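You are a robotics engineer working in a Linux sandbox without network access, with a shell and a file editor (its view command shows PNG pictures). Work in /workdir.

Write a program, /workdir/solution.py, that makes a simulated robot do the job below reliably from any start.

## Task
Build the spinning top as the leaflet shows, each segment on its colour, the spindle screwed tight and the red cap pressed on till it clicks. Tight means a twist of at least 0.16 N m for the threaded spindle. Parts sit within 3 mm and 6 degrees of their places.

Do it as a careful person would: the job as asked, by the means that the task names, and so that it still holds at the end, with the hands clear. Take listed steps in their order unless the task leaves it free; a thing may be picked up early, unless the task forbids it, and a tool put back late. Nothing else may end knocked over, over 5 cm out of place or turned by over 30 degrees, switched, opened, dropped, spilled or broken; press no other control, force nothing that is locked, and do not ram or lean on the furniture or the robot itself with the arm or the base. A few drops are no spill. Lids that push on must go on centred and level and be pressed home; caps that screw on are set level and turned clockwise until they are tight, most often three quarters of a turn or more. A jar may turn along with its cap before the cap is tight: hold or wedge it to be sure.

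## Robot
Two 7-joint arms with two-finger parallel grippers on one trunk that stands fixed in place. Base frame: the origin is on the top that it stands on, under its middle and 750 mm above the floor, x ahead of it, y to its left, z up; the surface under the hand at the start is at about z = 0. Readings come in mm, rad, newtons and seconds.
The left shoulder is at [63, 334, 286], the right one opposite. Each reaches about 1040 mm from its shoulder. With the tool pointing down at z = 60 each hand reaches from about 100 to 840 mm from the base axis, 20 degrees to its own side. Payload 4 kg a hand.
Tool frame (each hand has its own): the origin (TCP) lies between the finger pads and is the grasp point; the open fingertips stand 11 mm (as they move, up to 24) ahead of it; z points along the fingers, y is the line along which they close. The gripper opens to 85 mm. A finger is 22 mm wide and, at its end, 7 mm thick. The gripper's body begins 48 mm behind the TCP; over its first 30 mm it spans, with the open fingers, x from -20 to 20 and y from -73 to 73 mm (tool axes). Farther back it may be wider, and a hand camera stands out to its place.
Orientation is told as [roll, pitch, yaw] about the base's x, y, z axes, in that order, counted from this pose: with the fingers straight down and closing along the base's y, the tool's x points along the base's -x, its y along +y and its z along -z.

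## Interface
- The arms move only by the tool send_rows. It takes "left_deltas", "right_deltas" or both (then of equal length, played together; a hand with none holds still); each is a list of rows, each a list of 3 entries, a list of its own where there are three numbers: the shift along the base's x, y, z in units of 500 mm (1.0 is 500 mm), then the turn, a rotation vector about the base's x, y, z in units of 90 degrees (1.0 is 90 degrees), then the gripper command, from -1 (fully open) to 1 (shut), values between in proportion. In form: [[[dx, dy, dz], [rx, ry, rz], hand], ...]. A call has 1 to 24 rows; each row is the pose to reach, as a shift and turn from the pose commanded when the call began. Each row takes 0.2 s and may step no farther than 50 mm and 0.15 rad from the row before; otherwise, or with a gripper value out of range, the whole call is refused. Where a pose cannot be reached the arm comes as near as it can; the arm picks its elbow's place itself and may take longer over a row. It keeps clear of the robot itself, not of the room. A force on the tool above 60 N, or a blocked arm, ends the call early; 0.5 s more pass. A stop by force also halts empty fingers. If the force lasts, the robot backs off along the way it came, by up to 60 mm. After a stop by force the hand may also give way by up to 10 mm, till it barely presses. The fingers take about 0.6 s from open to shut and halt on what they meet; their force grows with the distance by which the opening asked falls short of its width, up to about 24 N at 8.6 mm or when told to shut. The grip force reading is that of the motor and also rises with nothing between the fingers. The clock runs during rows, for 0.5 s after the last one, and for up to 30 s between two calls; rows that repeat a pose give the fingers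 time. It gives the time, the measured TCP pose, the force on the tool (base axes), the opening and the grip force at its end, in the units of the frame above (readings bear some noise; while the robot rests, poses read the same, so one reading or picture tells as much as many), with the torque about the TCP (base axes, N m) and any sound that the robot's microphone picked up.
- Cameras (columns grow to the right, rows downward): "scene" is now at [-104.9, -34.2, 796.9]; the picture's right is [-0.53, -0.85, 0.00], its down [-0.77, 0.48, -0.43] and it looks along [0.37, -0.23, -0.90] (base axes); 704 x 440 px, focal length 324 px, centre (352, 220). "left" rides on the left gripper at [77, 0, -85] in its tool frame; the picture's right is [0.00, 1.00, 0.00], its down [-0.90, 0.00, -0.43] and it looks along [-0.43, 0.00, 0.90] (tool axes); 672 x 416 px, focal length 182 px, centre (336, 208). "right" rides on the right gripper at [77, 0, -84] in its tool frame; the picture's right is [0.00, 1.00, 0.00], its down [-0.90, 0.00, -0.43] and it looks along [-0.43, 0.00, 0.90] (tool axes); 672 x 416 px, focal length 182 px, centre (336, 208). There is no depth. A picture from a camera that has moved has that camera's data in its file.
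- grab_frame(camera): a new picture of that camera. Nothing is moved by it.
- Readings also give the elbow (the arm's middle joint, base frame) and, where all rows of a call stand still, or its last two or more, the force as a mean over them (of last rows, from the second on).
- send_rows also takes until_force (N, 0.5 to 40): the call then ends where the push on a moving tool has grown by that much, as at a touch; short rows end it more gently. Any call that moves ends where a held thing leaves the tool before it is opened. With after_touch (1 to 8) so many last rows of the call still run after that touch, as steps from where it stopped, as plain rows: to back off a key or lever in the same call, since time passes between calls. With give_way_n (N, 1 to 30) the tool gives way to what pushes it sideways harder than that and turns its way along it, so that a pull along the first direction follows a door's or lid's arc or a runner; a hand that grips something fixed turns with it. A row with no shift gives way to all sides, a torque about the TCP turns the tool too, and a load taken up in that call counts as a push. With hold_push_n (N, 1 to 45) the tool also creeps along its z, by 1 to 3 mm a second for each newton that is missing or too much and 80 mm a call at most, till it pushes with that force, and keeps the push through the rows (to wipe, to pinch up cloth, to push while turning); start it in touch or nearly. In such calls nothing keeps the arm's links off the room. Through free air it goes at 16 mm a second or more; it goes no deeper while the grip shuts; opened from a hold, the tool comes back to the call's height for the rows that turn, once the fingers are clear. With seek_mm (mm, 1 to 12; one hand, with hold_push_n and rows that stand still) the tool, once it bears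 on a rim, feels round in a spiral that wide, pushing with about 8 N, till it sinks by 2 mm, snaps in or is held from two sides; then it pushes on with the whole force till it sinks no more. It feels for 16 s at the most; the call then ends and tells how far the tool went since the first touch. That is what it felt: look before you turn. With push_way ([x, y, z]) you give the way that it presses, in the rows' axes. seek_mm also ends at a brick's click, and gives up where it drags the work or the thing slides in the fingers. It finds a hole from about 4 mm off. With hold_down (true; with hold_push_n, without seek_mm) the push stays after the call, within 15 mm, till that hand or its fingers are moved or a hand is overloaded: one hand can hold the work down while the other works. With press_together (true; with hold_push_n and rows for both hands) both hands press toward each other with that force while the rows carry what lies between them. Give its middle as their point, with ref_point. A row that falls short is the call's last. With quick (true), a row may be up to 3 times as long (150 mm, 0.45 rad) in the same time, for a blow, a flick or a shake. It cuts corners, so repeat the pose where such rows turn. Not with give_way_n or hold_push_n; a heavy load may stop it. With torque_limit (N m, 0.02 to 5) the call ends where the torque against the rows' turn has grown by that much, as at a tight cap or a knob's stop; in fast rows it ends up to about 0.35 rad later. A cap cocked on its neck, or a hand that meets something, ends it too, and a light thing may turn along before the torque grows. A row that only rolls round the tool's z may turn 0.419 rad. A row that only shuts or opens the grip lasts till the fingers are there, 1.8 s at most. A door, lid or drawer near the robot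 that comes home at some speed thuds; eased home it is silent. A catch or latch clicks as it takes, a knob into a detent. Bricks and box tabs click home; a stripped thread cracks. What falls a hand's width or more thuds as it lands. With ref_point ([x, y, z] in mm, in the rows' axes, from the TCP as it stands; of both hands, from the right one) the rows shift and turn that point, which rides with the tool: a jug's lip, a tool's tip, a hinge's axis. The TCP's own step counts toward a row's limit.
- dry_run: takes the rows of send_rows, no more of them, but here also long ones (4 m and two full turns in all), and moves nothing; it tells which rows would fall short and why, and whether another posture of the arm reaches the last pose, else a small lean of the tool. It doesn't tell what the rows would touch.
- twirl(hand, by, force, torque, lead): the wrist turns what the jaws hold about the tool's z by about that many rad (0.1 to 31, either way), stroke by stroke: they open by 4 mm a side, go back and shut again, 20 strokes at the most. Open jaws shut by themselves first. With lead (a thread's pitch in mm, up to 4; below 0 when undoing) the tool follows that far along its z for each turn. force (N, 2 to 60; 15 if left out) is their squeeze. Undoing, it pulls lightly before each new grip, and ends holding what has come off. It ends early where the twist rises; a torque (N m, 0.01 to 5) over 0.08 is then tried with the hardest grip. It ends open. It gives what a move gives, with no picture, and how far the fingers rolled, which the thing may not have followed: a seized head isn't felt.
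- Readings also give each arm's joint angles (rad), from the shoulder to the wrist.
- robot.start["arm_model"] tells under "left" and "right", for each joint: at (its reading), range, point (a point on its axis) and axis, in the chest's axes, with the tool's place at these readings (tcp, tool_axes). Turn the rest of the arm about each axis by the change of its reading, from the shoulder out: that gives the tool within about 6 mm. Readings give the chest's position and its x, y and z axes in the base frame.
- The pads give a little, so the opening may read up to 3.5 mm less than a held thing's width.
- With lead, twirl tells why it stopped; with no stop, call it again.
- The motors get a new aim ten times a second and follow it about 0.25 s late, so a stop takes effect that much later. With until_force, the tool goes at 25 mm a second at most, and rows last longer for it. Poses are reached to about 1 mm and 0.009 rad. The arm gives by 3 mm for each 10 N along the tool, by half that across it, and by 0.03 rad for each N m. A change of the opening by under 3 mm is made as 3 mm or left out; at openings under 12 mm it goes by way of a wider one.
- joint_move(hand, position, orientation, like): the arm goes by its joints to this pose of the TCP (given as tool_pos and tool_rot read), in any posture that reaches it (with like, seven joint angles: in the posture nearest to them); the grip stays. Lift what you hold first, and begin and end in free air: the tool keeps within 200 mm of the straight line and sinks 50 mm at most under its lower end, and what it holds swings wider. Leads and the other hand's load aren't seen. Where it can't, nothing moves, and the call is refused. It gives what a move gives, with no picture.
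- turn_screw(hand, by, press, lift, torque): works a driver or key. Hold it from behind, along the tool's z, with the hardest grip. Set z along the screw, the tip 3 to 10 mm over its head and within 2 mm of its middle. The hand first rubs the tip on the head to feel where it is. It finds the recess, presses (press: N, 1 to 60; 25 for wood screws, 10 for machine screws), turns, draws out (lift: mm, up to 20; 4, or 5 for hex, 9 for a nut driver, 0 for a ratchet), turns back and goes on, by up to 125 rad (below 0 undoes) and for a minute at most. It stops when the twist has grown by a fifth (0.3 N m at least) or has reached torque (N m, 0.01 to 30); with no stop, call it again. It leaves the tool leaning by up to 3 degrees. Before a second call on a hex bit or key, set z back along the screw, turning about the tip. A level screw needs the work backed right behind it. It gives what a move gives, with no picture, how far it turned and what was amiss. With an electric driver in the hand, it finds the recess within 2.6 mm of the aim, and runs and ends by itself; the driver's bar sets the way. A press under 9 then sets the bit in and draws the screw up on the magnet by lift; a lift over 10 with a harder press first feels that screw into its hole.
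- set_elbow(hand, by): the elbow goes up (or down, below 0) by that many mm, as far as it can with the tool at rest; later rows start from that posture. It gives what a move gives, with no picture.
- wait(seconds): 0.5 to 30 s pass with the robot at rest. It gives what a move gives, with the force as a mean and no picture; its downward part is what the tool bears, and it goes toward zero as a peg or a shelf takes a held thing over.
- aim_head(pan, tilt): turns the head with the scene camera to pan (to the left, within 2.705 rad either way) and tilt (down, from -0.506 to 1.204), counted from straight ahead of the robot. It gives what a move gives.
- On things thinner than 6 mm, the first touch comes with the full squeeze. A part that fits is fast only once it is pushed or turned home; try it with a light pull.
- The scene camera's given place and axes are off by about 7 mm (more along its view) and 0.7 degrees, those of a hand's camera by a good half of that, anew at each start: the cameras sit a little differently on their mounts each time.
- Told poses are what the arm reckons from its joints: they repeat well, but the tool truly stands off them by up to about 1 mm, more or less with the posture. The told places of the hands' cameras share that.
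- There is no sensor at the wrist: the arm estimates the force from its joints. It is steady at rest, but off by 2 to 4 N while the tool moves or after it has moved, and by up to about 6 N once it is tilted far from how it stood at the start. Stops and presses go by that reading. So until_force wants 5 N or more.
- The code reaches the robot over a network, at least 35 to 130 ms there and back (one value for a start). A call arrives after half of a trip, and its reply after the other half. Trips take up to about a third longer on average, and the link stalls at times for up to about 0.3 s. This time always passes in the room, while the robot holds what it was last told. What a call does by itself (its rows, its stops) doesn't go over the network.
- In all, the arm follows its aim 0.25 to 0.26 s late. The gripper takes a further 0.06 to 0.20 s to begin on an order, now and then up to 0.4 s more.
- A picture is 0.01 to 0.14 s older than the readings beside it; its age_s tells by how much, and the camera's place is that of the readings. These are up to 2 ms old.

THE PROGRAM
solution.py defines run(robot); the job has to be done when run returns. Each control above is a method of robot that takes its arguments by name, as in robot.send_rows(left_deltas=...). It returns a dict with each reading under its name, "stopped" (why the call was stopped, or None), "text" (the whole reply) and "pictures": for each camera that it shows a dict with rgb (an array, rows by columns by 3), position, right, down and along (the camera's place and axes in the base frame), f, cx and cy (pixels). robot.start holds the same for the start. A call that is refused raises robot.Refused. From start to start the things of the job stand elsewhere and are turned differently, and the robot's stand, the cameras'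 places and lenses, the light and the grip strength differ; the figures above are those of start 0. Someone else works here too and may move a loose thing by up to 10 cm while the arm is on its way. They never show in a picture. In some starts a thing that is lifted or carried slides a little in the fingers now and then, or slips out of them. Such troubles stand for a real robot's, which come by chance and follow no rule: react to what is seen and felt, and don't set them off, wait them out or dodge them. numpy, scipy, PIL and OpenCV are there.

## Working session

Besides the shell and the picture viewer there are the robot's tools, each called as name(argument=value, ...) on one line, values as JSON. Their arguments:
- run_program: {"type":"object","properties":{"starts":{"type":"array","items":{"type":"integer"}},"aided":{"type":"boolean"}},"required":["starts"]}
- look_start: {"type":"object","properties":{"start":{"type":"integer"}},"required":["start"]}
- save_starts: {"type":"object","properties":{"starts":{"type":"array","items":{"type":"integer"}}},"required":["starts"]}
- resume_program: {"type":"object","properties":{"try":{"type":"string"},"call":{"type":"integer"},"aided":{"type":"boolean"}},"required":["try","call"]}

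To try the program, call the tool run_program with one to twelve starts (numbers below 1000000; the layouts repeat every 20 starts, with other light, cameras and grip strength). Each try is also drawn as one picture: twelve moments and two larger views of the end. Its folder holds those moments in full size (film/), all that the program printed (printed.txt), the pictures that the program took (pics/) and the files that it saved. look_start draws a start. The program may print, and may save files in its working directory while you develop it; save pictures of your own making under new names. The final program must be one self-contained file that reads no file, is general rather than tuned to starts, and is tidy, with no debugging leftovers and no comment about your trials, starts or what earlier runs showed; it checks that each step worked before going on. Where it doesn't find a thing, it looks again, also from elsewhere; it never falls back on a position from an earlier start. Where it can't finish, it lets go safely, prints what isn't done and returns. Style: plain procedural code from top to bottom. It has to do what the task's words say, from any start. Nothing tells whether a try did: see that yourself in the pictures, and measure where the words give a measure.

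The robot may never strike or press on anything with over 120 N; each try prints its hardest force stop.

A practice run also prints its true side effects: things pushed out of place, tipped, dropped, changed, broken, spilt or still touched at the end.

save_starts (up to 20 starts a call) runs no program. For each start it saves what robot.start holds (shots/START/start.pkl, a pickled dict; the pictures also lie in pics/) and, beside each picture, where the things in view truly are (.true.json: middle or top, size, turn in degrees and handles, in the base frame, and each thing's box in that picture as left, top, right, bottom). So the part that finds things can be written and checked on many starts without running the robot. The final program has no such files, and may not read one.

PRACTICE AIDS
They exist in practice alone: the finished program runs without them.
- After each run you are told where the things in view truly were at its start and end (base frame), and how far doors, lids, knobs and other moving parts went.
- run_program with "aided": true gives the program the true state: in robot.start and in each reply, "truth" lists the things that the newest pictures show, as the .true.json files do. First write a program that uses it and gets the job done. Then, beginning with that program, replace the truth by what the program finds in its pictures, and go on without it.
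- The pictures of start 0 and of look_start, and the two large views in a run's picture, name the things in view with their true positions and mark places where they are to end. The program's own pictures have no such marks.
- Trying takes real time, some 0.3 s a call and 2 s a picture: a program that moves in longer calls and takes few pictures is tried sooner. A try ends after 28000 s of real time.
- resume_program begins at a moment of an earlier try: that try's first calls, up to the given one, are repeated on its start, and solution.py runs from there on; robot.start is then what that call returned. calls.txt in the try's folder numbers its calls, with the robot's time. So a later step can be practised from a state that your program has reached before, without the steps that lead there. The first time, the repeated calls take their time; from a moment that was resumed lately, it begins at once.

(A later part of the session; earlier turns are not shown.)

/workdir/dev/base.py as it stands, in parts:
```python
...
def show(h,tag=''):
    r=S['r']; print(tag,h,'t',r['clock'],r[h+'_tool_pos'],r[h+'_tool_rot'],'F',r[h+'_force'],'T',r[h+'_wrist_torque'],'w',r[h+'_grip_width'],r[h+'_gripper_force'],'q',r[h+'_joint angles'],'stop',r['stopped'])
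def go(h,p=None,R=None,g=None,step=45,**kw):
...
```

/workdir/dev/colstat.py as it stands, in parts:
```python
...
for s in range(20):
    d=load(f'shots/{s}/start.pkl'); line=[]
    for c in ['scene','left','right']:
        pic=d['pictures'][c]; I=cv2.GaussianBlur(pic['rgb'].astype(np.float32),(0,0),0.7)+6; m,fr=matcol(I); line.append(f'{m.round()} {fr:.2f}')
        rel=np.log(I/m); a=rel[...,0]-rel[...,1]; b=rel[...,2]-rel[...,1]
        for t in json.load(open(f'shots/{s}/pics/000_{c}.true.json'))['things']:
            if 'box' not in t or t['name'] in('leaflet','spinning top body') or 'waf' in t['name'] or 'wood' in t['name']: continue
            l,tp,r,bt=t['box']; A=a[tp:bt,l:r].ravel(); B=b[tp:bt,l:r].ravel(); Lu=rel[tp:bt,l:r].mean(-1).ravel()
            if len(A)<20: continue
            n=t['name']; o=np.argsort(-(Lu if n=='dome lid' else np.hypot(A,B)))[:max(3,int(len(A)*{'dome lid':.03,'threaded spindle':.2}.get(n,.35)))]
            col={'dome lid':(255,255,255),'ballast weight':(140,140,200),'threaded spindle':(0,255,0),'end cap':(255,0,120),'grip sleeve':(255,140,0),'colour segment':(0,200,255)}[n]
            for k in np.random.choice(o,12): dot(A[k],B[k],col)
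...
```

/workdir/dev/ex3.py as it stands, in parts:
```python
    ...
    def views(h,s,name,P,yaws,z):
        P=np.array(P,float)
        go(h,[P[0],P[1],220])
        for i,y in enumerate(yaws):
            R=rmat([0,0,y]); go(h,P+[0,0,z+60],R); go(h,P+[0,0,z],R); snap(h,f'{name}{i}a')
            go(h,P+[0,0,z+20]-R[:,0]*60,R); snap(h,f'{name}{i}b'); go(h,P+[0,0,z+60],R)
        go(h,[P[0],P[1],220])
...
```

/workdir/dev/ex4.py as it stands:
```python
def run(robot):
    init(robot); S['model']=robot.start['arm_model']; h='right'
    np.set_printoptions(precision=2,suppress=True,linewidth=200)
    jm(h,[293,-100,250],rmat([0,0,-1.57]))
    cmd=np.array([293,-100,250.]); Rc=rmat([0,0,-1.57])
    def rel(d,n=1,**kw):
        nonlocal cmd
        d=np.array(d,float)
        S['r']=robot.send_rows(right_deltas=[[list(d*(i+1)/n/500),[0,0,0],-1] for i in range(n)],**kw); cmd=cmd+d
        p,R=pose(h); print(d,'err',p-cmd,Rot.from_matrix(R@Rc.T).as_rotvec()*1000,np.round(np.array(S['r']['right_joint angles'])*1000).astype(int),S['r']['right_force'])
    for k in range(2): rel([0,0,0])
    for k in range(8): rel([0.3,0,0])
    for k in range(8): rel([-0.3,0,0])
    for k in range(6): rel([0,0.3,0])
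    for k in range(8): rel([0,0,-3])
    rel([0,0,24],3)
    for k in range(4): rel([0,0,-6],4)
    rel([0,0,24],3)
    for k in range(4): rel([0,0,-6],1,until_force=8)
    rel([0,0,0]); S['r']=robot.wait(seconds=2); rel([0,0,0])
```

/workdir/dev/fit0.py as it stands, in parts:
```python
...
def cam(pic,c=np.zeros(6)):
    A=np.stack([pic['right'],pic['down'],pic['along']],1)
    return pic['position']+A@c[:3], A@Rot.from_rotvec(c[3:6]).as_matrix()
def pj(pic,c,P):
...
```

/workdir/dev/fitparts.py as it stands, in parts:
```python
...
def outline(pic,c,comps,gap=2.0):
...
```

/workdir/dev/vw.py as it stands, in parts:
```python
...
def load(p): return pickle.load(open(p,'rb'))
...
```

View /workdir/tmp/a.png

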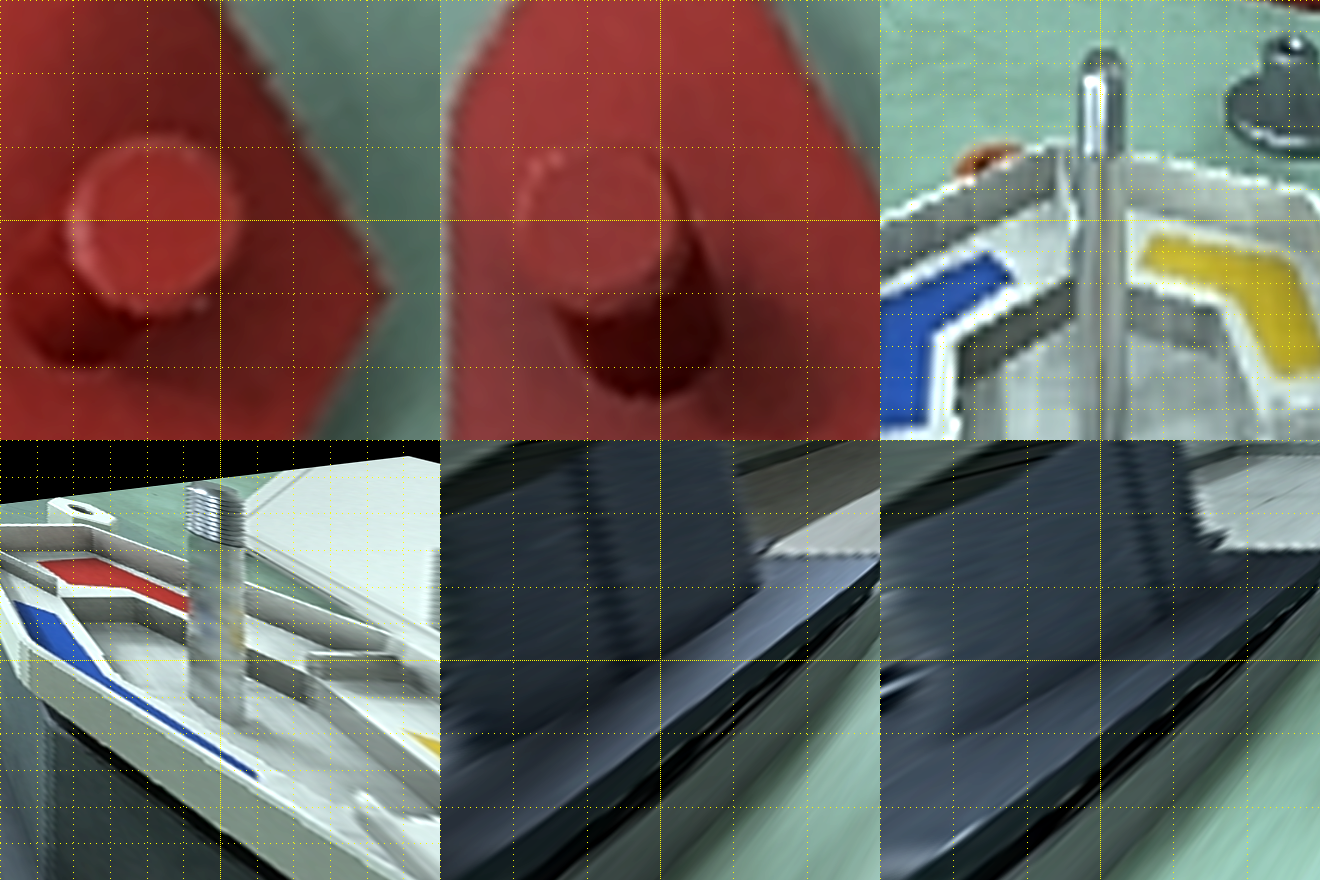

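```bash
cd /workdir && mkdir -p src && cat > src/a_geometry.py <<'EOF'
"""Builds the spinning top: ballast, three segments, lid, spindle, sleeve, cap.

Lengths are in mm, angles in rad. A frame is a 4 x 4 matrix in the base frame.
A part's own frame has its origin in the middle of its underside (under the
knob for a segment) and z along its axis.
"""
import cv2
import numpy as np
from scipy.spatial.transform import Rotation

PI = np.pi
HANDS = ("left", "right")
SIDE = {"left": 1.0, "right": -1.0}
FINGERS_DOWN = np.diag([-1.0, 1.0, -1.0])
UP = np.array([0.0, 0.0, 1.0])

SEGMENTS = ("red", "yellow", "blue")
ORDER = ("ballast",) + SEGMENTS + ("lid", "spindle", "sleeve", "cap")

# The body: its colour patches, counted anticlockwise from the red one, and its rim.
FLOOR_Z, RIM_Z, RIM_RADIUS, POST_Z = 64.3, 74.3, 51.85, 116.0
PATCH = np.array([[45.7, 0], [30.9, 21.65], [22.5, 16.9], [30.4, 0], [22.5, -16.9], [30.9, -21.65]])
SEGMENT_SEAT = 25.8
LEAFLET_WIDTH, LEAFLET_DEPTH, LEAFLET_HEIGHT = 420.0, 193.0, 265.0

# What the program knows: the robot, its last reading and all that it has seen.
job = {}


# ---------------------------------------------------------------- geometry

def wrap(angle):
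    return (angle + PI) % (2 * PI) - PI


def turn_z(angle):
    c, s = np.cos(angle), np.sin(angle)
    return np.array([[c, -s, 0], [s, c, 0], [0, 0, 1.0]])


def turn_y(angle):
    c, s = np.cos(angle), np.sin(angle)
    return np.array([[c, 0, s], [0, 1.0, 0], [-s, 0, c]])


def turn_by(vector):
    return cv2.Rodrigues(np.asarray(vector, float))[0]


def frame(position=(0, 0, 0), axes=np.eye(3)):
    result = np.eye(4)
    result[:3, :3], result[:3, 3] = axes, position
    return result


def apply(transform, points):
    return np.asarray(points, float) @ transform[:3, :3].T + transform[:3, 3]


def nudge(transform, change):
    """Shifts a frame by change[:3] and turns it about its origin by change[3:]."""
    return frame(transform[:3, 3] + change[:3], turn_by(change[3:6]) @ transform[:3, :3])


def bearing(vector):
    return np.arctan2(vector[1], vector[0])


def lean_of(transform):
    """Angle between a frame's z and the vertical."""
    return np.arccos(np.clip(transform[2, 2], -1, 1))


def ring(radius, z, corners=36):
    angle = np.arange(corners) * 2 * PI / corners
    return np.stack([radius * np.cos(angle), radius * np.sin(angle), np.full(corners, float(z))], 1)


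def lathe(*profile, corners=36):
    return np.vstack([ring(radius, z, corners) for radius, z in profile])


def prism(outline, bottom, top):
    return np.vstack([np.c_[outline, np.full(len(outline), float(z))] for z in (bottom, top)])


def box(xs, ys, zs):
    return np.array([[x, y, z] for x in xs for y in ys for z in zs], float)


def distance_to_line(points, a, b):
    along = np.clip((points - a) @ (b - a) / max((b - a) @ (b - a), 1e-9), 0, 1)
    return np.linalg.norm(points - a - along[..., None] * (b - a), axis=-1)


# Each part as a list of convex pieces.
SEGMENT_OUTLINE = np.array([[23.85, 0], [0, 41.2], [-14.55, 16], [-14.55, -16], [0, -41.2]])
SHAPE = {colour: [prism(SEGMENT_OUTLINE, 1, 7.5), lathe((6, 7.5), (6, 20))] for colour in SEGMENTS}
SHAPE["ballast"] = [lathe((21, 0), (21.9, 1), (21.9, 5), (21, 6)), lathe((9, 6), (9, 25), (8.2, 26))]
SHAPE["lid"] = [lathe((57, 0), (57, 20), corners=6), lathe((14.2, 20), (14.2, 36), corners=6)]
SHAPE["spindle"] = [lathe((13.1, 0), (13.1, 15)), lathe((4.6, 15), (4.6, 64), (2.8, 66))]
SHAPE["sleeve"] = [lathe((10.3, 0), (11, 0.7), (11, 37.3), (10.3, 38))]
SHAPE["cap"] = [lathe((12, 0), (13, 1), (13, 14), (5.5, 21))]
COLOUR = dict({colour: colour for colour in SEGMENTS},
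              ballast="grey", lid="white", spindle="green", sleeve="orange", cap="red")

# The leans at which each part can rest on the table.
RESTS = {name: (0.0,) for name in ORDER}
RESTS.update(spindle=(np.radians(100), 0.0), sleeve=(0.0, PI / 2), cap=(0.0, PI / 2))


def resting(name, x, y, yaw, lean):
    """The frame of a part that rests on the table with its origin over x, y."""
    axes = turn_z(yaw) @ turn_y(lean)
    lowest = (np.vstack(SHAPE[name]) @ axes[2]).min() if lean else 0.0
    return frame((x, y, -lowest), axes)


def middle_of(name, place):
    return apply(place, (0, 0, np.vstack(SHAPE[name])[:, 2].max() / 2))


def fingertip(opening):
    """How far the fingertips stand ahead of the tool's origin."""
    return np.sqrt(57.5 ** 2 - (opening / 2 - 5.6) ** 2) - 33.0


def tool_frame(hand):
    reading = job["reading"]
    axes = Rotation.from_euler("xyz", reading[hand + "_tool_rot"]).as_matrix() @ FINGERS_DOWN
    return frame(reading[hand + "_tool_pos"], axes)


def arm_points(hand):
    """A point on each joint's axis, as the arm stands now."""
    model, reading = job["arm model"][hand], job["reading"]
    link, points = frame(reading["chest position"], np.array(reading["chest axes"]).T), []
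    for point, axis, at, angle in zip(model["point"], model["axis"], model["at"],
                                      reading[hand + "_joint angles"]):
        points.append(apply(link, point))
        turn = turn_by(np.array(axis) * (angle - at))
        link = link @ frame(point - turn @ point, turn)
    return np.array(points)


def arm_capsules(hand):
    """The arm's base, links and hand as (end, end, radius)."""
    joints, tool = arm_points(hand), tool_frame(hand)
    return [(joints[0] * (1, 1, 0), joints[0], 50), (joints[0], joints[1], 62), (joints[1], joints[3], 68),
            (joints[3], joints[5], 60), (joints[5], apply(tool, (0, 0, -80)), 58),
            (apply(tool, (0, -50, -50)), apply(tool, (0, 50, -50)), 45),
            (apply(tool, (70, 0, -95)), apply(tool, (50, 0, -175)), 45)]


MAST = [(np.array([0.0, 0, 0]), np.array([0.0, 0, 35]), 52), (np.array([25.0, 0, 75]), np.array([-40.0, 0, 90]), 40),
        (np.array([-15.0, 0, 90]), np.array([-100.0, 0, 600]), 32)]


def leaflet_corners(place):
    """Foot, foot, top, top of the leaflet's face; place is x, y and yaw of its middle."""
    x, y = LEAFLET_DEPTH / 2, LEAFLET_WIDTH / 2
    corners = [[-x, -y, 0], [-x, y, 0], [x, y, LEAFLET_HEIGHT], [x, -y, LEAFLET_HEIGHT]]
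    return apply(frame((place[0], place[1], 0), turn_z(place[2])), corners)


def patch_points(index):
    return np.c_[PATCH, np.full(len(PATCH), FLOOR_Z)] @ turn_z(index * 2 * PI / 3).T

EOF
cat > src/b_vision.py <<'EOF'

# ---------------------------------------------------------------- pictures

# Hue ranges in the plane of log(R/G), log(B/G), with the mat's colour at the origin.
HUES = {"red": (-11, 22), "orange": (-48, -11), "yellow": (-95, -48), "green": (-155, -110), "blue": (85, 150)}
# Weights of R, G and B under which a thing is brighter than what lies round it.
CONTRAST = {"red": (0.3, -1, 0), "orange": (0.3, 0, -1), "yellow": (0.3, 0, -1), "blue": (-1, 0, 0.3),
            "green": (-0.7, 0.4, -0.7), "grey": (0.8, -1.6, 1.0), "white": (0.6, 0, 0.4)}


def view_of(picture, camera):
    """A picture with its camera's frame and the robot's pose at that moment."""
    told = frame(picture["position"], np.stack([picture[k] for k in ("right", "down", "along")], 1))
    view = {"rgb": picture["rgb"].astype(np.float32), "told": told, "f": picture["f"], "camera": camera,
            "centre": np.array([picture["cx"], picture["cy"]]) - 0.5,
            "arms": [c for hand in HANDS if hand != camera for c in arm_capsules(hand)], "fingers": []}
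    if camera in HANDS:
        view["tool"] = tool_frame(camera)
        view["arms"] += arm_capsules(camera)[:2]
        half = job["reading"][camera + "_grip_width"] / 2
        tip = fingertip(2 * half)
        for s in (-1, 1):
            pad = box((-11, 11), (s * half, s * (half + 8)), (tip - 38, tip))
            link = box((-14, 14), (s * (half + 4), s * (half + 24)), (tip - 60, tip - 36))
            root = box((-20, 20), (s * 8, s * 73), (-78, -70))
            view["fingers"] += [pad, np.vstack([link, box((-8, 8), (s * (half + 10),), (tip - 12,))]),
                                np.vstack([link, root])]
        view["fingers"] = [apply(view["tool"], p) for p in view["fingers"] + [lathe((38, -48), (38, -78))]]
    return mounted(view, job["mount"][camera])


def mounted(view, mount):
    """The view with its camera's mounting error put right."""
    return dict(view, eye=view["told"] @ frame(mount[:3], turn_by(mount[3:6])))


def project(view, points):
    local = (np.asarray(points, float) - view["eye"][:3, 3]) @ view["eye"][:3, :3]
    return view["centre"] + view["f"] * local[..., :2] / np.maximum(local[..., 2:], 5.0)


def on_plane(view, pixels, z):
    """Where the pixels' rays meet the level plane at z; far away for rays that do not."""
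    flat = (np.asarray(pixels, float) - view["centre"]) / view["f"]
    rays = np.concatenate([flat, np.ones_like(flat[..., :1])], -1) @ view["eye"][:3, :3].T
    eye = view["eye"][:3, 3]
    return eye + rays * (z - eye[2]) / np.minimum(rays[..., 2:], -1e-3)


def sample(image, pixels, blend=cv2.INTER_LINEAR):
    pixels = pixels.astype(np.float32)
    return cv2.remap(image, pixels[..., 0], pixels[..., 1], blend, borderMode=cv2.BORDER_CONSTANT)


def paint(view, pieces, size=None, corner=(0, 0)):
    """A mask of convex pieces, of the whole picture or of a window."""
    mask = np.zeros(size or view["rgb"].shape[:2], np.uint8)
    for piece in pieces:
        pixels = np.clip(project(view, piece) - corner, -20000, 20000)
        cv2.fillConvexPoly(mask, cv2.convexHull(np.round(pixels * 8).astype(np.int32)), 1, shift=3)
    return mask


def capsule_points(view, capsule):
    """Points on the part of a capsule that lies before the camera."""
    a, b, radius = capsule
    eye = view["eye"]
    ball = np.vstack([ring(radius, 0, 12), ring(radius, 0, 12)[:, ::-1], ring(radius, 0, 12)[:, (0, 2, 1)]])
    points = (np.linspace(a, b, 8)[:, None] + ball).reshape(-1, 3)
    return points[(points - eye[:3, 3]) @ eye[:3, 2] > 20]


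def colours(view):
    """Masks of the colours in a view, all judged against the mat's own colour."""
    if "colours" in view:
        return view["colours"]
    logs = np.log(cv2.GaussianBlur(view["rgb"], (0, 0), 0.8) + 6)
    rows, columns = np.mgrid[:logs.shape[0]:4, :logs.shape[1]:4]
    spots, some = on_plane(view, np.stack([columns, rows], -1), 0.0), logs[::4, ::4]
    some = some[(np.hypot(spots[..., 0] - 250, spots[..., 1]) < 750) & (some[..., 1] > np.log(45))]
    tint = some[:, (0, 2)] - some[:, 1:2]
    greenness = -tint.sum(1)
    centre = np.median(tint[abs(greenness - np.percentile(greenness, 85)) < 0.03], axis=0)
    for _ in range(3):
        mat = np.linalg.norm(tint - centre, axis=1) < 0.06
        centre = np.median(tint[mat], axis=0)
    light = logs.mean(-1) - np.median(some[mat].mean(1))
    a, b = logs[..., 0] - logs[..., 1] - centre[0], logs[..., 2] - logs[..., 1] - centre[1]
    hue, strength = np.degrees(np.arctan2(b, a)), np.hypot(a, b)
    masks = {name: (hue > low) & (hue <= high) & (light > -1.7) & (strength > (0.22 if name == "green" else 0.36))
             for name, (low, high) in HUES.items()}
    a, b = cv2.GaussianBlur(a, (0, 0), 0.8), cv2.GaussianBlur(b, (0, 0), 0.8)
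    plain = (a > -0.03) & (b > 0) & (a + b > 0.125) & (np.hypot(a, b) < 0.36)
    masks["grey"] = plain & (light > -1.2)
    masks["mat"] = (np.hypot(a, b) < 0.085) & (light > -0.9)
    weight = cv2.GaussianBlur(masks["mat"].astype(np.float32), (0, 0), 20) + 1e-3
    masks["light"] = light - cv2.GaussianBlur(light * masks["mat"], (0, 0), 20) / weight
    masks["white"] = (a + b > 0.09) & (np.hypot(a, b) < 0.36) & (masks["light"] > 0.2)
    view["colours"] = masks
    return masks


def blobs(mask, least=6):
    """The pixels (column, row) of each patch of a mask."""
    mask = cv2.morphologyEx(mask.astype(np.uint8), cv2.MORPH_CLOSE, np.ones((3, 3), np.uint8))
    count, labels, stats, _ = cv2.connectedComponentsWithStats(mask)
    found = []
    for label in range(1, count):
        left, top, width, height, area = stats[label]
        if area >= least:
            found.append(np.argwhere(labels[top:top + height, left:left + width] == label)[:, ::-1] + (left, top))
    return found


def hidden(view, with_body=True):
    """A mask of what the robot, the leaflet and the stand cover."""
    pieces = [capsule_points(view, capsule) for capsule in view["arms"] + MAST]
    pieces = [piece for piece in pieces if len(piece) > 2] + view["fingers"]
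    if "leaflet" in job:
        pieces.append(leaflet_corners(job["leaflet"]))
    if with_body and view["camera"] in job["body"]:
        stand = [box((-58, 58), (-58, 58), (0, 8)), lathe((55, 8), (58, 90), corners=6), lathe((14, 90), (14, job["top"]))]
        pieces += [apply(job["body"][view["camera"]], piece) for piece in stand]
    return paint(view, pieces) > 0


# ---------------------------------------------------------------- finding things

def find_mat(view):
    """The mat's extent: least x, greatest x, least y, greatest y."""
    xs, ys = np.arange(-400.0, 1000, 10), np.arange(-1100.0, 1100, 10)
    grid = np.stack(np.meshgrid(xs, ys, [0.0], indexing="ij"), -1)[:, :, 0]
    mat = sample(colours(view)["mat"].astype(np.uint8), project(view, grid), cv2.INTER_NEAREST)
    cells = max(blobs(cv2.morphologyEx(mat, cv2.MORPH_OPEN, np.ones((3, 3), np.uint8))), key=len)
    return np.r_[np.percentile(xs[cells[:, 1]], (0.3, 99.7)), np.percentile(ys[cells[:, 0]], (0.3, 99.7))]


def find_leaflet(view):
    """x, y and yaw of the leaflet: its face is bright and plain within its outline."""
    masks = colours(view)
    seen = ~paint(view, [p for p in (capsule_points(view, c) for c in view["arms"]) if len(p) > 2]).astype(bool)
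    paper = np.clip(masks["light"], -0.3, 0.4) + 0.4 * masks["grey"] - 0.2 * masks["mat"]
    layers = np.dstack([paper * seen, seen]).astype(np.float32)
    corners = leaflet_corners((0, 0, 0))
    inside, outside = [], []
    for i, count in enumerate((16, 12, 8, 12)):
        a, b = corners[i], corners[(i + 1) % 4]
        inward = corners[(i + 2) % 4] - b
        inward /= np.linalg.norm(inward)
        edge = a + np.linspace(0.04, 0.96, count)[:, None] * (b - a)
        inside.append(edge + 5 * inward)
        outside.append(edge - 7 * inward)
    rims = np.vstack(inside + outside)
    best = np.array([520.0, 0.0, 0.0])
    for spans, steps in (((260, 480, 0.6), (8, 12, 0.05)), ((10, 14, 0.06), (2, 2, 0.01))):
        xs, ys, yaws = [c + np.arange(-s, s + d / 2, d) for c, s, d in zip(best, spans, steps)]
        shifts = np.stack(np.meshgrid(xs, ys, [0.0]), -1).reshape(-1, 3)
        top = -np.inf
        for yaw in yaws:
            values = sample(layers, project(view, shifts[:, None] + rims @ turn_z(yaw).T))
            within, without = np.split(values, 2, axis=1)
            score = ((within[..., 0] - without[..., 0]) * within[..., 1] * without[..., 1]).mean(1)
            if score.max() > top:
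                top, best = score.max(), np.r_[shifts[score.argmax(), :2], yaw]
    return best if top > 0.15 else None


def find_body(view):
    """The body's frame from its three colour patches; its x points to the red one."""
    free = ~hidden(view, with_body=False)
    spots = [[on_plane(view, blob.mean(0), FLOOR_Z) for blob in blobs(colours(view)[colour] & free)]
             for colour in SEGMENTS]
    best, least = None, 9.0
    for trio in ((r, y, b) for r in spots[0] for y in spots[1] if np.linalg.norm(r - y) < 80 for b in spots[2]):
        centre = np.mean(trio, axis=0)
        spokes = np.array([turn_z(-i * 2 * PI / 3) @ (spot - centre) for i, spot in enumerate(trio)])
        yaw = bearing(spokes.mean(0))
        misfit = np.linalg.norm(spokes - turn_z(yaw) @ (33.0, 0, 0), axis=1).max()
        if misfit < least:
            best, least = frame(centre * (1, 1, 0), turn_z(yaw)), misfit
    return best


def coloured_pieces(name):
    """The pieces of a part that show its colour."""
    return [ring(14.2, 36, 6)] if name == "lid" else SHAPE[name]


def match_blob(view, name, blob, covered):
    """The resting frame of a part whose outline covers a blob best, and the share of overlap."""
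    pieces, centre = coloured_pieces(name), blob.mean(0)
    spot = on_plane(view, centre, np.vstack(pieces)[:, 2].mean())
    reach = int(np.abs(project(view, spot + box((-50, 50), (-50, 50), (-20, 50))) - centre).max().clip(0, 200)) + 4
    corner, size = np.round(centre).astype(int) - reach, (2 * reach, 2 * reach)
    window = cv2.warpAffine(np.uint8(~covered), np.float32([[1, 0, -corner[0]], [0, 1, -corner[1]]]), size)
    shown = np.zeros(size, np.uint8)
    if name in ("ballast", "lid", "sleeve", "cap"):
        cv2.fillConvexPoly(shown, cv2.convexHull((blob - corner).astype(np.int32)), 1)
    else:
        within = blob[(np.abs(blob - corner - reach + 0.5) < reach).all(1)] - corner
        shown[within[:, 1], within[:, 0]] = 1
    shown &= window
    if not shown.any():
        return 0.0, None
    centre = np.argwhere(shown).mean(0)[::-1] + corner

    def overlap(yaw, lean):
        place = resting(name, 0, 0, yaw, lean)
        height = apply(place, np.vstack(pieces)).mean(0)
        place[:2, 3] = (on_plane(view, centre, height[2]) - height)[:2]
        for _ in range(3):
            drawn = paint(view, [apply(place, piece) for piece in pieces], size, corner)
            moments = cv2.moments(drawn & window, True)
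            if not moments["m00"]:
                return 0.0, yaw, lean, place
            at = np.array([moments["m10"], moments["m01"]]) / moments["m00"] + corner
            place[:2, 3] += (on_plane(view, centre, height[2]) - on_plane(view, at, height[2]))[:2]
        share = (drawn & shown).sum() / ((drawn & window) | shown).sum()
        return share * min(1.0, 0.4 + 0.8 * moments["m00"] / drawn.sum()), yaw, lean, place

    tries = []
    for lean in RESTS[name]:
        span = PI / 3 if name == "lid" else 2 * PI if lean or name in SEGMENTS else 0.1
        tries += [overlap(yaw, lean) for yaw in np.arange(0, span, 0.2)]
    _, yaw, lean, _ = max(tries, key=lambda t: t[0])
    share, _, _, place = max((overlap(yaw + d, lean) for d in (0, -0.05, 0.05, -0.1, 0.1)), key=lambda t: t[0])
    return share, place


def find_part(view, name, near=None, within=150.0):
    """Where a loose part may rest on the mat, as (share of overlap, frame), the best first."""
    if "hidden" not in view:
        view["hidden"] = hidden(view)
    masks, covered = colours(view), view["hidden"]
    mask = masks[COLOUR[name]]
    if name in ("sleeve", "cap"):
        mask = masks["red"] | masks["orange"]
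    pieces, found = coloured_pieces(name), []
    low_x, high_x, low_y, high_y = job["mat"]
    for blob in blobs(mask & ~covered):
        spot = on_plane(view, blob.mean(0), np.vstack(pieces)[:, 2].mean())
        if not (low_x < spot[0] < high_x and low_y < spot[1] < high_y):
            continue
        if near is not None and np.linalg.norm((spot - near)[:2]) > within:
            continue
        area = paint(view, [apply(resting(name, spot[0], spot[1], 0, RESTS[name][0]), p) for p in pieces]).sum()
        if area < 20 or not 0.25 < len(blob) / area < 2.2 or masks[COLOUR[name]][blob[:, 1], blob[:, 0]].mean() < 0.4:
            continue
        share, place = match_blob(view, name, blob, covered)
        if name == "ballast":
            share *= 1 - 0.5 * masks["white"][blob[:, 1], blob[:, 0]].mean()
        if share > 0.35:
            found.append((share, place))
    return sorted(found, key=lambda f: -f[0])


# ---------------------------------------------------------------- fitting outlines

def edge_samples(view, features):
    """Points along the visible outlines of features, each (points, colour weights, kind).

    A "solid" hides the outlines of the other solids and is brighter than its ground, a "face" is
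    brighter than its ground, a "patch" too but need not be convex, and a "line" is a thin bright one.
    """
    pixels = [project(view, points).astype(np.float32) for points, _, _ in features]
    loops = [np.arange(len(p)) if f[2] == "patch" else cv2.convexHull(p, returnPoints=False)[:, 0]
             for p, f in zip(pixels, features)]
    if "screen" not in view:
        view["screen"] = cv2.dilate(paint(view, view["fingers"]), np.ones((5, 5), np.uint8))
    samples, first = [], np.cumsum([0] + [len(p) for p in pixels])
    for k, (loop, (_, weights, kind)) in enumerate(zip(loops, features)):
        corners = pixels[k][loop]
        sides = np.roll(corners, -1, 0) - corners
        lengths = np.linalg.norm(sides, axis=1) + 1e-9
        ends = np.r_[0, np.cumsum(lengths)]
        run = np.arange(0, min(ends[-1], 2000), 1.5)
        i = np.searchsorted(ends, run, side="right") - 1
        share = (run - ends[i]) / lengths[i]
        spots = corners[i] + share[:, None] * sides[i]
        normals = sides[i, ::-1] * (1, -1) / lengths[i, None] * np.sign(cv2.contourArea(corners, True))
        keep = (lengths[i] < 8) | (np.minimum(share, 1 - share) * lengths[i] > 2)
        keep &= sample(1 - view["screen"], spots[None], cv2.INTER_NEAREST)[0] > 0
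        for j, other in enumerate(features):
            if j != k and kind == other[2] == "solid":
                keep &= np.array([cv2.pointPolygonTest(pixels[j][loops[j]], (float(u), float(v)), True) < -1.5
                                  for u, v in spots])
        if keep.any():
            samples.append((first[k] + loop[i][keep], first[k] + np.roll(loop, -1)[i][keep], share[keep],
                            spots[keep], normals[keep], weights, kind))
    return samples


def seek_edges(view, spots, normals, weights, kind, reach):
    """The nearest strong edge across each spot: how far off it is, and whether there is one."""
    steps = np.arange(-reach - 1.5, reach + 1.51, 0.25)
    across = spots[:, None] + steps[:, None] * normals[:, None]
    tangent = (normals[:, ::-1] * (1, -1))[:, None]
    profile = sum(sample(view["rgb"], across + k * tangent, cv2.INTER_CUBIC) for k in (-0.8, 0, 0.8)) @ weights / 3
    if kind == "line":
        response = profile[:, 6:-6] - (profile[:, :-12] + profile[:, 12:]) / 2
    else:
        response = profile[:, 3:-9] - profile[:, 9:-3]
    peak, rows = response.argmax(1), np.arange(len(spots))
    inner = np.clip(peak, 1, response.shape[1] - 2)
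    before, top, after = (response[rows, inner + d] for d in (-1, 0, 1))
    offset = steps[6 + inner] + 0.125 * np.clip((before - after) / np.minimum(before - 2 * top + after, -1e-6), -2, 2)
    return offset, (peak == inner) & (top > max(3.5, 0.25 * np.percentile(top, 75)))


def fit(model, spread, reaches=(5, 3, 2, 1.5, 1.5)):
    """Finds the change of a model's numbers that lays its outlines on the edges in its views.

    model(change) gives a list of (view, features); spread is how far each number is thought to be
    off, 0 holding it. Returns the change and the share of the outlines that lies on an edge.
    """
    spread = np.asarray(spread, float)
    free, change = np.flatnonzero(spread), np.zeros(len(spread))

    def pixels(numbers):
        return np.vstack([project(view, points) for view, features in model(numbers) for points, _, _ in features])

    for reach in reaches:
        parts, start, total = [], 0, 0
        for view, features in model(change):
            for a, b, share, spots, normals, weights, kind in edge_samples(view, features):
                offset, good = seek_edges(view, spots, normals, np.array(weights, np.float32), kind, reach)
                parts.append([v[good] for v in (start + a, start + b, share, spots + offset[:, None] * normals, normals)])
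                total += len(good)
            start += sum(len(points) for points, _, _ in features)
        if sum(len(part[0]) for part in parts) < 12:
            return change, 0.0
        a, b, share, edges, normals = (np.concatenate(v) for v in zip(*parts))

        def misses(numbers):
            at = pixels(numbers)
            return ((at[a] + share[:, None] * (at[b] - at[a]) - edges) * normals).sum(1)

        miss = misses(change)
        slopes = np.stack([(misses(change + np.eye(len(spread))[k] * spread * 0.01) - miss) / 0.01 for k in free], 1)
        step = np.zeros(len(free))
        for scale in (reach, reach / 2, reach / 3, reach / 4, reach / 4):
            weight = 1 / (1 + ((miss + slopes @ step) / scale) ** 2) ** 2
            step = -np.linalg.solve((slopes.T * weight) @ slopes + np.eye(len(free)),
                                    (slopes.T * weight) @ miss + change[free] / spread[free])
        change[free] += step * spread[free]
    return change, (np.abs(misses(change)) < 0.8).sum() / total


def part_features(name, place):
    """The outlines that show where a part is."""
    weights = CONTRAST[COLOUR[name]]
    if name == "lid":
        features = [(ring(14.2, 36, 6), weights, "face"), (ring(5.3, 36), (-0.4, -0.3, -0.3), "face")]
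    elif name == "ballast":
        features = [(ring(21.7, 5.8), weights, "solid"), (SHAPE[name][1], (0, 0, 0), "solid"),
                    (ring(4.9, 25.7), (-0.4, -0.3, -0.3), "face")]
        features[1] = (features[1][0], weights, "solid")
    else:
        features = [(piece, weights, "solid") for piece in SHAPE[name]]
    return [(apply(place, points), weights, kind) for points, weights, kind in features]


def fit_part(views, name, place, spread, reaches=(5, 3, 2, 1.5, 1.5)):
    """Refines a part's frame; spread is for its shift and turn along the base's axes."""
    change, quality = fit(lambda c: [(view, part_features(name, nudge(place, c))) for view in views], spread, reaches)
    return nudge(place, change), quality


def body_features(body, bare=SEGMENTS):
    """The body's rim and those of its patches that are still bare."""
    features = [(apply(body, ring(RIM_RADIUS, RIM_Z, 6)), (0.5, 0, 0.5), "line")]
    weights = {"red": (1, -1, 0), "yellow": (0.5, 0.5, -1), "blue": (-1, 0, 1)}
    return features + [(apply(body, patch_points(i)), weights[colour], "patch")
                       for i, colour in enumerate(SEGMENTS) if colour in bare]


def fit_mount(views, body):
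    """A hand camera's mounting error and the body's frame, from views of the body from several sides."""
    def model(change):
        features = body_features(nudge(body, change[6:]))
        return [(mounted(view, change[:6]), features) for view in views]

    change, quality = fit(model, (4, 4, 4, 0.01, 0.01, 0.01, 10, 10, 0.4, 0, 0, 0.1), (8, 5, 3, 2, 1.5, 1.5))
    return change[:6], nudge(body, change[6:]), quality

EOF
cat > dev/t_coarse.py <<'EOF'
import sys,json,pickle,time
exec(open('src/a_geometry.py').read()+open('src/b_vision.py').read())
np.set_printoptions(precision=1,suppress=True,linewidth=200)
TN={'ballast':'ballast weight','lid':'dome lid','spindle':'threaded spindle','sleeve':'grip sleeve','cap':'end cap'}
for s in map(int,sys.argv[1:] or range(20)):
    d=pickle.load(open(f'shots/{s}/start.pkl','rb')); T=[]
    for c in ['scene','left','right']: T+=json.load(open(f'shots/{s}/pics/000_{c}.true.json'))['things']
    job.clear(); job.update({'reading':d,'arm model':d['arm_model'],'mount':{c:np.zeros(6) for c in('scene','left','right')},'body':{},'top':116})
    V={c:view_of(d['pictures'][c],c) for c in job['mount']}; t0=time.time()
    job['mat']=find_mat(V['scene']); job['leaflet']=find_leaflet(V['scene']); b=find_body(V['scene'])
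    tl=[t for t in T if t['name']=='leaflet'][0]; tb=[t for t in T if t['name']=='spinning top body'][0]['centre']
    print(s,'mat',job['mat']-np.repeat(tb[:2],2),'leaf',job['leaflet'][:2]-tl['centre'][:2],round(np.degrees(job['leaflet'][2])-tl['yaw']-90),'body',None if b is None else b[:2,3]-tb[:2],end=' ')
    job['body']={c:b for c in V}; out=''
    for c,v in V.items():
        o=[]
        for n in ORDER:
            for k,(sh,pl) in enumerate(find_part(v,n)):
                m=middle_of(n,pl); e=min([np.linalg.norm((m-t['centre'])[:2]) for t in T if t['name']==TN.get(n,'colour segment')]+[999])
                if e>25 or c=='scene' and k==0: o.append(f"{n[:3]}{k or ''}:{sh:.2f}"+(f"!!{m[:2]}" if e>25 else '')+('L' if abs(lean_of(pl)-RESTS[n][0])>.1 else ''))
        out+=f'\n    {c} '+' '.join(o) if o else ''
    print(f'{time.time()-t0:.1f}s',out)
EOF
python3 dev/t_coarse.py
```

```text
0 mat [-333.  467. -630.  650.] leaf [ 4. -5.] 1 body [ 2.9 -7. ] 1.3s 
    scene bal:0.76 bal1:0.53!![99.4  2.9] red:0.73 yel:0.93 blu:0.81 lid:0.95 lid1:0.72!![755.6 269.8] spi:0.83 cap:0.43!![112.2  27.1]L
    left bal1:0.46!![ 323.9 -144.6] lid1:0.70!![358.4 -58.4]
    right bal1:0.38!![ 346.4 -351. ] bal2:0.37!![ 589.8 -282.3] lid1:0.48!![ 307.7 -361.2]
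1 mat [-333.  457. -610.  650.] leaf [10. -3.] 0 body [ 5.6 -4.3] 1.3s 
    scene bal:0.66 bal1:0.65!![86.1 65.3] bal2:0.56!![85.1 -5.3] bal3:0.39!![ 271.1 -205.4] red:0.87 yel:0.89 blu:0.75 lid:0.87 spi:0.72 sle:0.77 cap:0.78L
    left bal1:0.59!![347.9 125.5] bal2:0.36!![ 261.  -200.7] lid1:0.35!![ 265.4 -141.9]
    right bal1:0.63!![334.4 128.9] lid1:0.36!![ 289.6 -189.6]
2 mat [-343.  457. -600.  660.] leaf [ 3. 11.] 2 body [0.7 7.9] 1.2s 
    scene bal:0.69 bal1:0.59!![418.3 292.4] bal2:0.51!![79.5  5.8] bal3:0.38!![ 356.5 -141.9] red:0.89 yel:0.94 blu:0.83 lid:0.91 spi:0.87 sle:0.85 cap:0.93L
    left bal1:0.60!![423.7 281.4] red1:0.43!![ 368.1 -358.2] cap1:0.67!![ 650.6 -529.3]L
    right bal1:0.59!![417.6 289.3]
3 mat [-343.  457. -610.  660.] leaf [2. 9.] 2 body [-0.4  2.1] 1.4s 
    scene bal:0.61 bal1:0.52!![80.7 -4. ] bal2:0.37!![324.7 -64.9] yel:0.86 blu:0.76 lid:0.91 spi:0.80 sle:0.77 cap:0.88L
    left bal1:0.71!![629.4 344.5] bal2:0.67!![311.3 246.6] bal3:0.44!![307.6 -72.7] bal4:0.41!![564.4 338.3] lid:0.64!![321.6 338.4]
    right bal1:0.36!![309.1 -65.4] lid1:0.56!![273.  -51.3] cap1:0.52!![138.2 466.5]L
4 mat [-323.  477. -610.  620.] leaf [  2. -13.] 1 body [  1.7 -12.9] 1.3s 
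    scene bal:0.65 bal1:0.40!![ 55.6 290.3] red:0.85!![412.1 358.7] yel:0.89 blu:0.76 lid:0.87 spi:0.81 sle:0.78 cap:0.86L cap1:0.48!![408.8 358.9]
    left bal1:0.62!![411.  380.2] bal2:0.51!![709.9 721.7] bal3:0.49!![265.2 153.4] lid:0.52!![330.3 284.7]
    right cap1:0.49!![415.3 364.9]L
5 mat [-353.  437. -610.  680.] leaf [-10.   7.] 1 body [-11.    5.3] 1.3s 
    scene bal:0.58 bal1:0.39!![381.2 -48.8] red:0.88 yel:0.84 lid:0.92 spi:0.77 sle:0.79 cap:0.89L
6 mat [-353.  447. -610.  670.] leaf [-8. 12.] 1 body [-9.9  2.6] 1.3s 
    scene bal:0.68 yel:0.91 blu:0.76 lid:0.83 lid1:0.50!![ 12.1 354.4] lid2:0.45!![  17.4 -349.4] spi:0.84 sle:0.83 cap:0.93L
    left bal:0.64!![293.7 250.5] red1:0.42!![ 231.6 -156.6] cap1:0.44!![ 659.  -283.1]L
    right bal:0.40!![ 539.2 -298.2] cap1:0.53!![331.6 464.8]L
7 mat [-343.  447. -610.  660.] leaf [-4.  4.] 0 body [-6.4  3.6] 1.2s 
    scene bal:0.65 bal1:0.39!![73.5  1.3] bal2:0.39!![ 134.5 -115. ] red:0.87 yel:0.86 lid:0.84 spi:0.78 sle:0.74 cap:0.84L
    left bal:0.77!![575.  248.6] lid:0.58!![275.5 222.6]
8 mat [-353.  437. -610.  660.] leaf [-13.   5.] 1 body [-15.3  -0.4] 1.1s 
    scene bal:0.73 yel:0.91 blu:0.79 lid:0.91 spi:0.83 sle:0.81 cap:0.91L
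    right bal1:0.62!![256.  -23.9]
9 mat [-333.  467. -600.  670.] leaf [6. 2.] -1 body [2.  4.2] 1.3s 
    scene bal:0.95 bal1:0.62!![167.9  90.5] bal2:0.52!![81.3  8.3] bal3:0.36!![ 177.5 -132.4] red:0.92 yel:0.89 blu:0.76 lid:0.92 spi:0.74 sle:0.70 cap:0.88L
    left bal:0.64!![646.3 161.9] red:0.39!![ 310.4 -259.4]
    right cap1:0.76!![190.   84.4]L
10 mat [-343.  467. -620.  670.] leaf [ 0. -6.] -2 body [-1.8 -1.5] 1.3s 
    scene bal:0.91 bal1:0.60!![261.  213.9] red:0.87 yel:0.90 blu:0.75 lid:0.85 spi:0.72 sle:0.76 cap:0.86L
    left bal:0.64!![203.  110.7] bal1:0.62!![257.8 224.8] lid1:0.40!![ 486.1 -602.6] lid2:0.36!![ 234.  -369.3]
    right lid1:0.71!![ 240.2 -399.5] lid2:0.53!![565.9 502.3] cap1:0.55!![265.3 206.2]L
11 mat [-343.  447. -610.  660.] leaf [-3. -1.] -1 body [-4.3  1. ] 1.2s 
    scene bal:0.77 bal1:0.44!![73.5  1.6] red:0.91 yel:0.93 blu:0.81 lid:0.91 spi:0.79 sle:0.79 cap:0.76L
    left bal1:0.66!![309.6  59.1] lid:0.68!![ 316.2 -674. ] lid1:0.68!![385.6 -20.7]
12 mat [-333.  457. -610.  660.] leaf [ 4. -3.] 1 body [ 0.8 -3.9] 1.1s 
    scene bal:0.65!![385.6 276.5] bal2:0.52!![78.5 -3.7] bal3:0.38!![ 301.  -150.6] red:0.88 yel:0.87 blu:0.77 lid:0.87 spi:0.77 sle:0.73 cap:0.84L cap1:0.45!![375.8 272.4]L
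    left bal1:0.62!![377.9 279.1] bal2:0.52!![ 283.4 -184.9] bal3:0.38!![ 289.7 -135.5] red1:0.40!![ 281.5 -271.4] lid:0.69!![ 292.3 -110.3]
    right bal1:0.38!![ 265.7 -134.8] lid1:0.52!![ 252.8 -130.9]
13 mat [-363.  427. -600.  670.] leaf [-21.   5.] -1 body [-21.1   7.8] 1.0s 
    scene bal:0.72 bal1:0.64!![372.8 193.5] red:0.88 yel:0.91 blu:0.80!![117.3 -14.5] lid:0.92 spi:0.81 cap:0.88!![ 235.8 -272.3]L
    left bal1:0.60!![383.2 192.8] bal2:0.48!![725.9 281.9]
    right bal:0.43!![ 302.4 -431.2] lid:0.84!![ 582.8 -359.4] lid1:0.40!![330.8 -43.1]
14 mat [-333.  467. -610.  680.] leaf [15. 20.] 1 body [ 7.3 11.5] 1.3s 
    scene bal:0.70 bal1:0.54!![82.5  7.2] bal2:0.35!![335.7 -78.8] red:0.94 yel:0.61 lid:0.92 spi:0.84 sle:0.84 cap:0.93L
    left red:0.44!![ 724.3 -418.9] red1:0.42!![ 490.6 -190.3] lid1:0.56!![334.8 -51.9] lid2:0.46!![306.8 258. ] cap1:0.63!![ 713. -400.]L
    right bal1:0.59!![ 752.7 -234.2] lid1:0.50!![277.5 -84.3]
15 mat [-353.  447. -610.  680.] leaf [-8.  0.] 1 body [-9.1  0.9] 1.2s 
    scene bal:0.74 bal1:0.38!![143.7  -8.4] yel:0.82 blu:0.80 lid:0.90 spi:0.79 sle:0.90 cap:0.87L
    left bal1:0.42!![571.7 372.2] red:0.44!![ 332.1 -193.7]
    right bal1:0.37!![136.6  -4.9] cap1:0.66!![111.2 454.1]L
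16 mat [-333.  447. -600.  670.] leaf [ 2. 10.] 1 body [-1.7  8.2] 1.3s 
    scene bal:0.77 bal1:0.51!![78.7 10. ] bal2:0.41!![ 390.1 -400.8] red:0.92 yel:0.92 blu:0.82 lid:0.86 spi:0.80 sle:0.80 cap:0.91L
    left red1:0.40!![ 214.4 -209.7] cap1:0.54!![179.3 251.3]L
17 mat [-333.   467.  -610.   668.7] leaf [16.  2.] 0 body [10.9  2.4] 1.1s 
    scene bal:0.67 bal1:0.60!![88.   4.3] bal2:0.38!![ 210.6 -197.2] red:0.95 blu:0.85 lid:0.93 spi:0.80 sle:0.84 cap:0.91L
    left bal:0.65!![759.7 165.3] lid:0.44!![316.9 340.6] cap:0.45!![508.3 -68.4]L
    right cap1:0.72!![138.5 153.3]L
18 mat [-353.   457.  -613.4  660. ] leaf [-1. -4.] -2 body [-7.4 -0.3] 1.1s 
    scene bal:0.87 bal1:0.37!![  67.6 -172.6] red:0.93 yel:0.92 blu:0.79 lid:0.96 lid1:0.46!![ 22.8 362.4] spi:0.84 sle:0.83 cap:0.94L
    left cap1:0.48!![183.4 189.5]L
19 mat [-323.  457. -600.  660.] leaf [10.  5.] 2 body [7.5 3.2] 1.2s 
    scene bal:0.65 bal1:0.61!![88.2  4.1] bal2:0.37!![  79.2 -115.8] red:0.88 yel:0.91 blu:0.76 lid:0.89 spi:0.77 sle:0.79 cap:0.90L cap1:0.50!![452.2 402.3]L
    right lid:0.79!![ 599.  -117.4]
```

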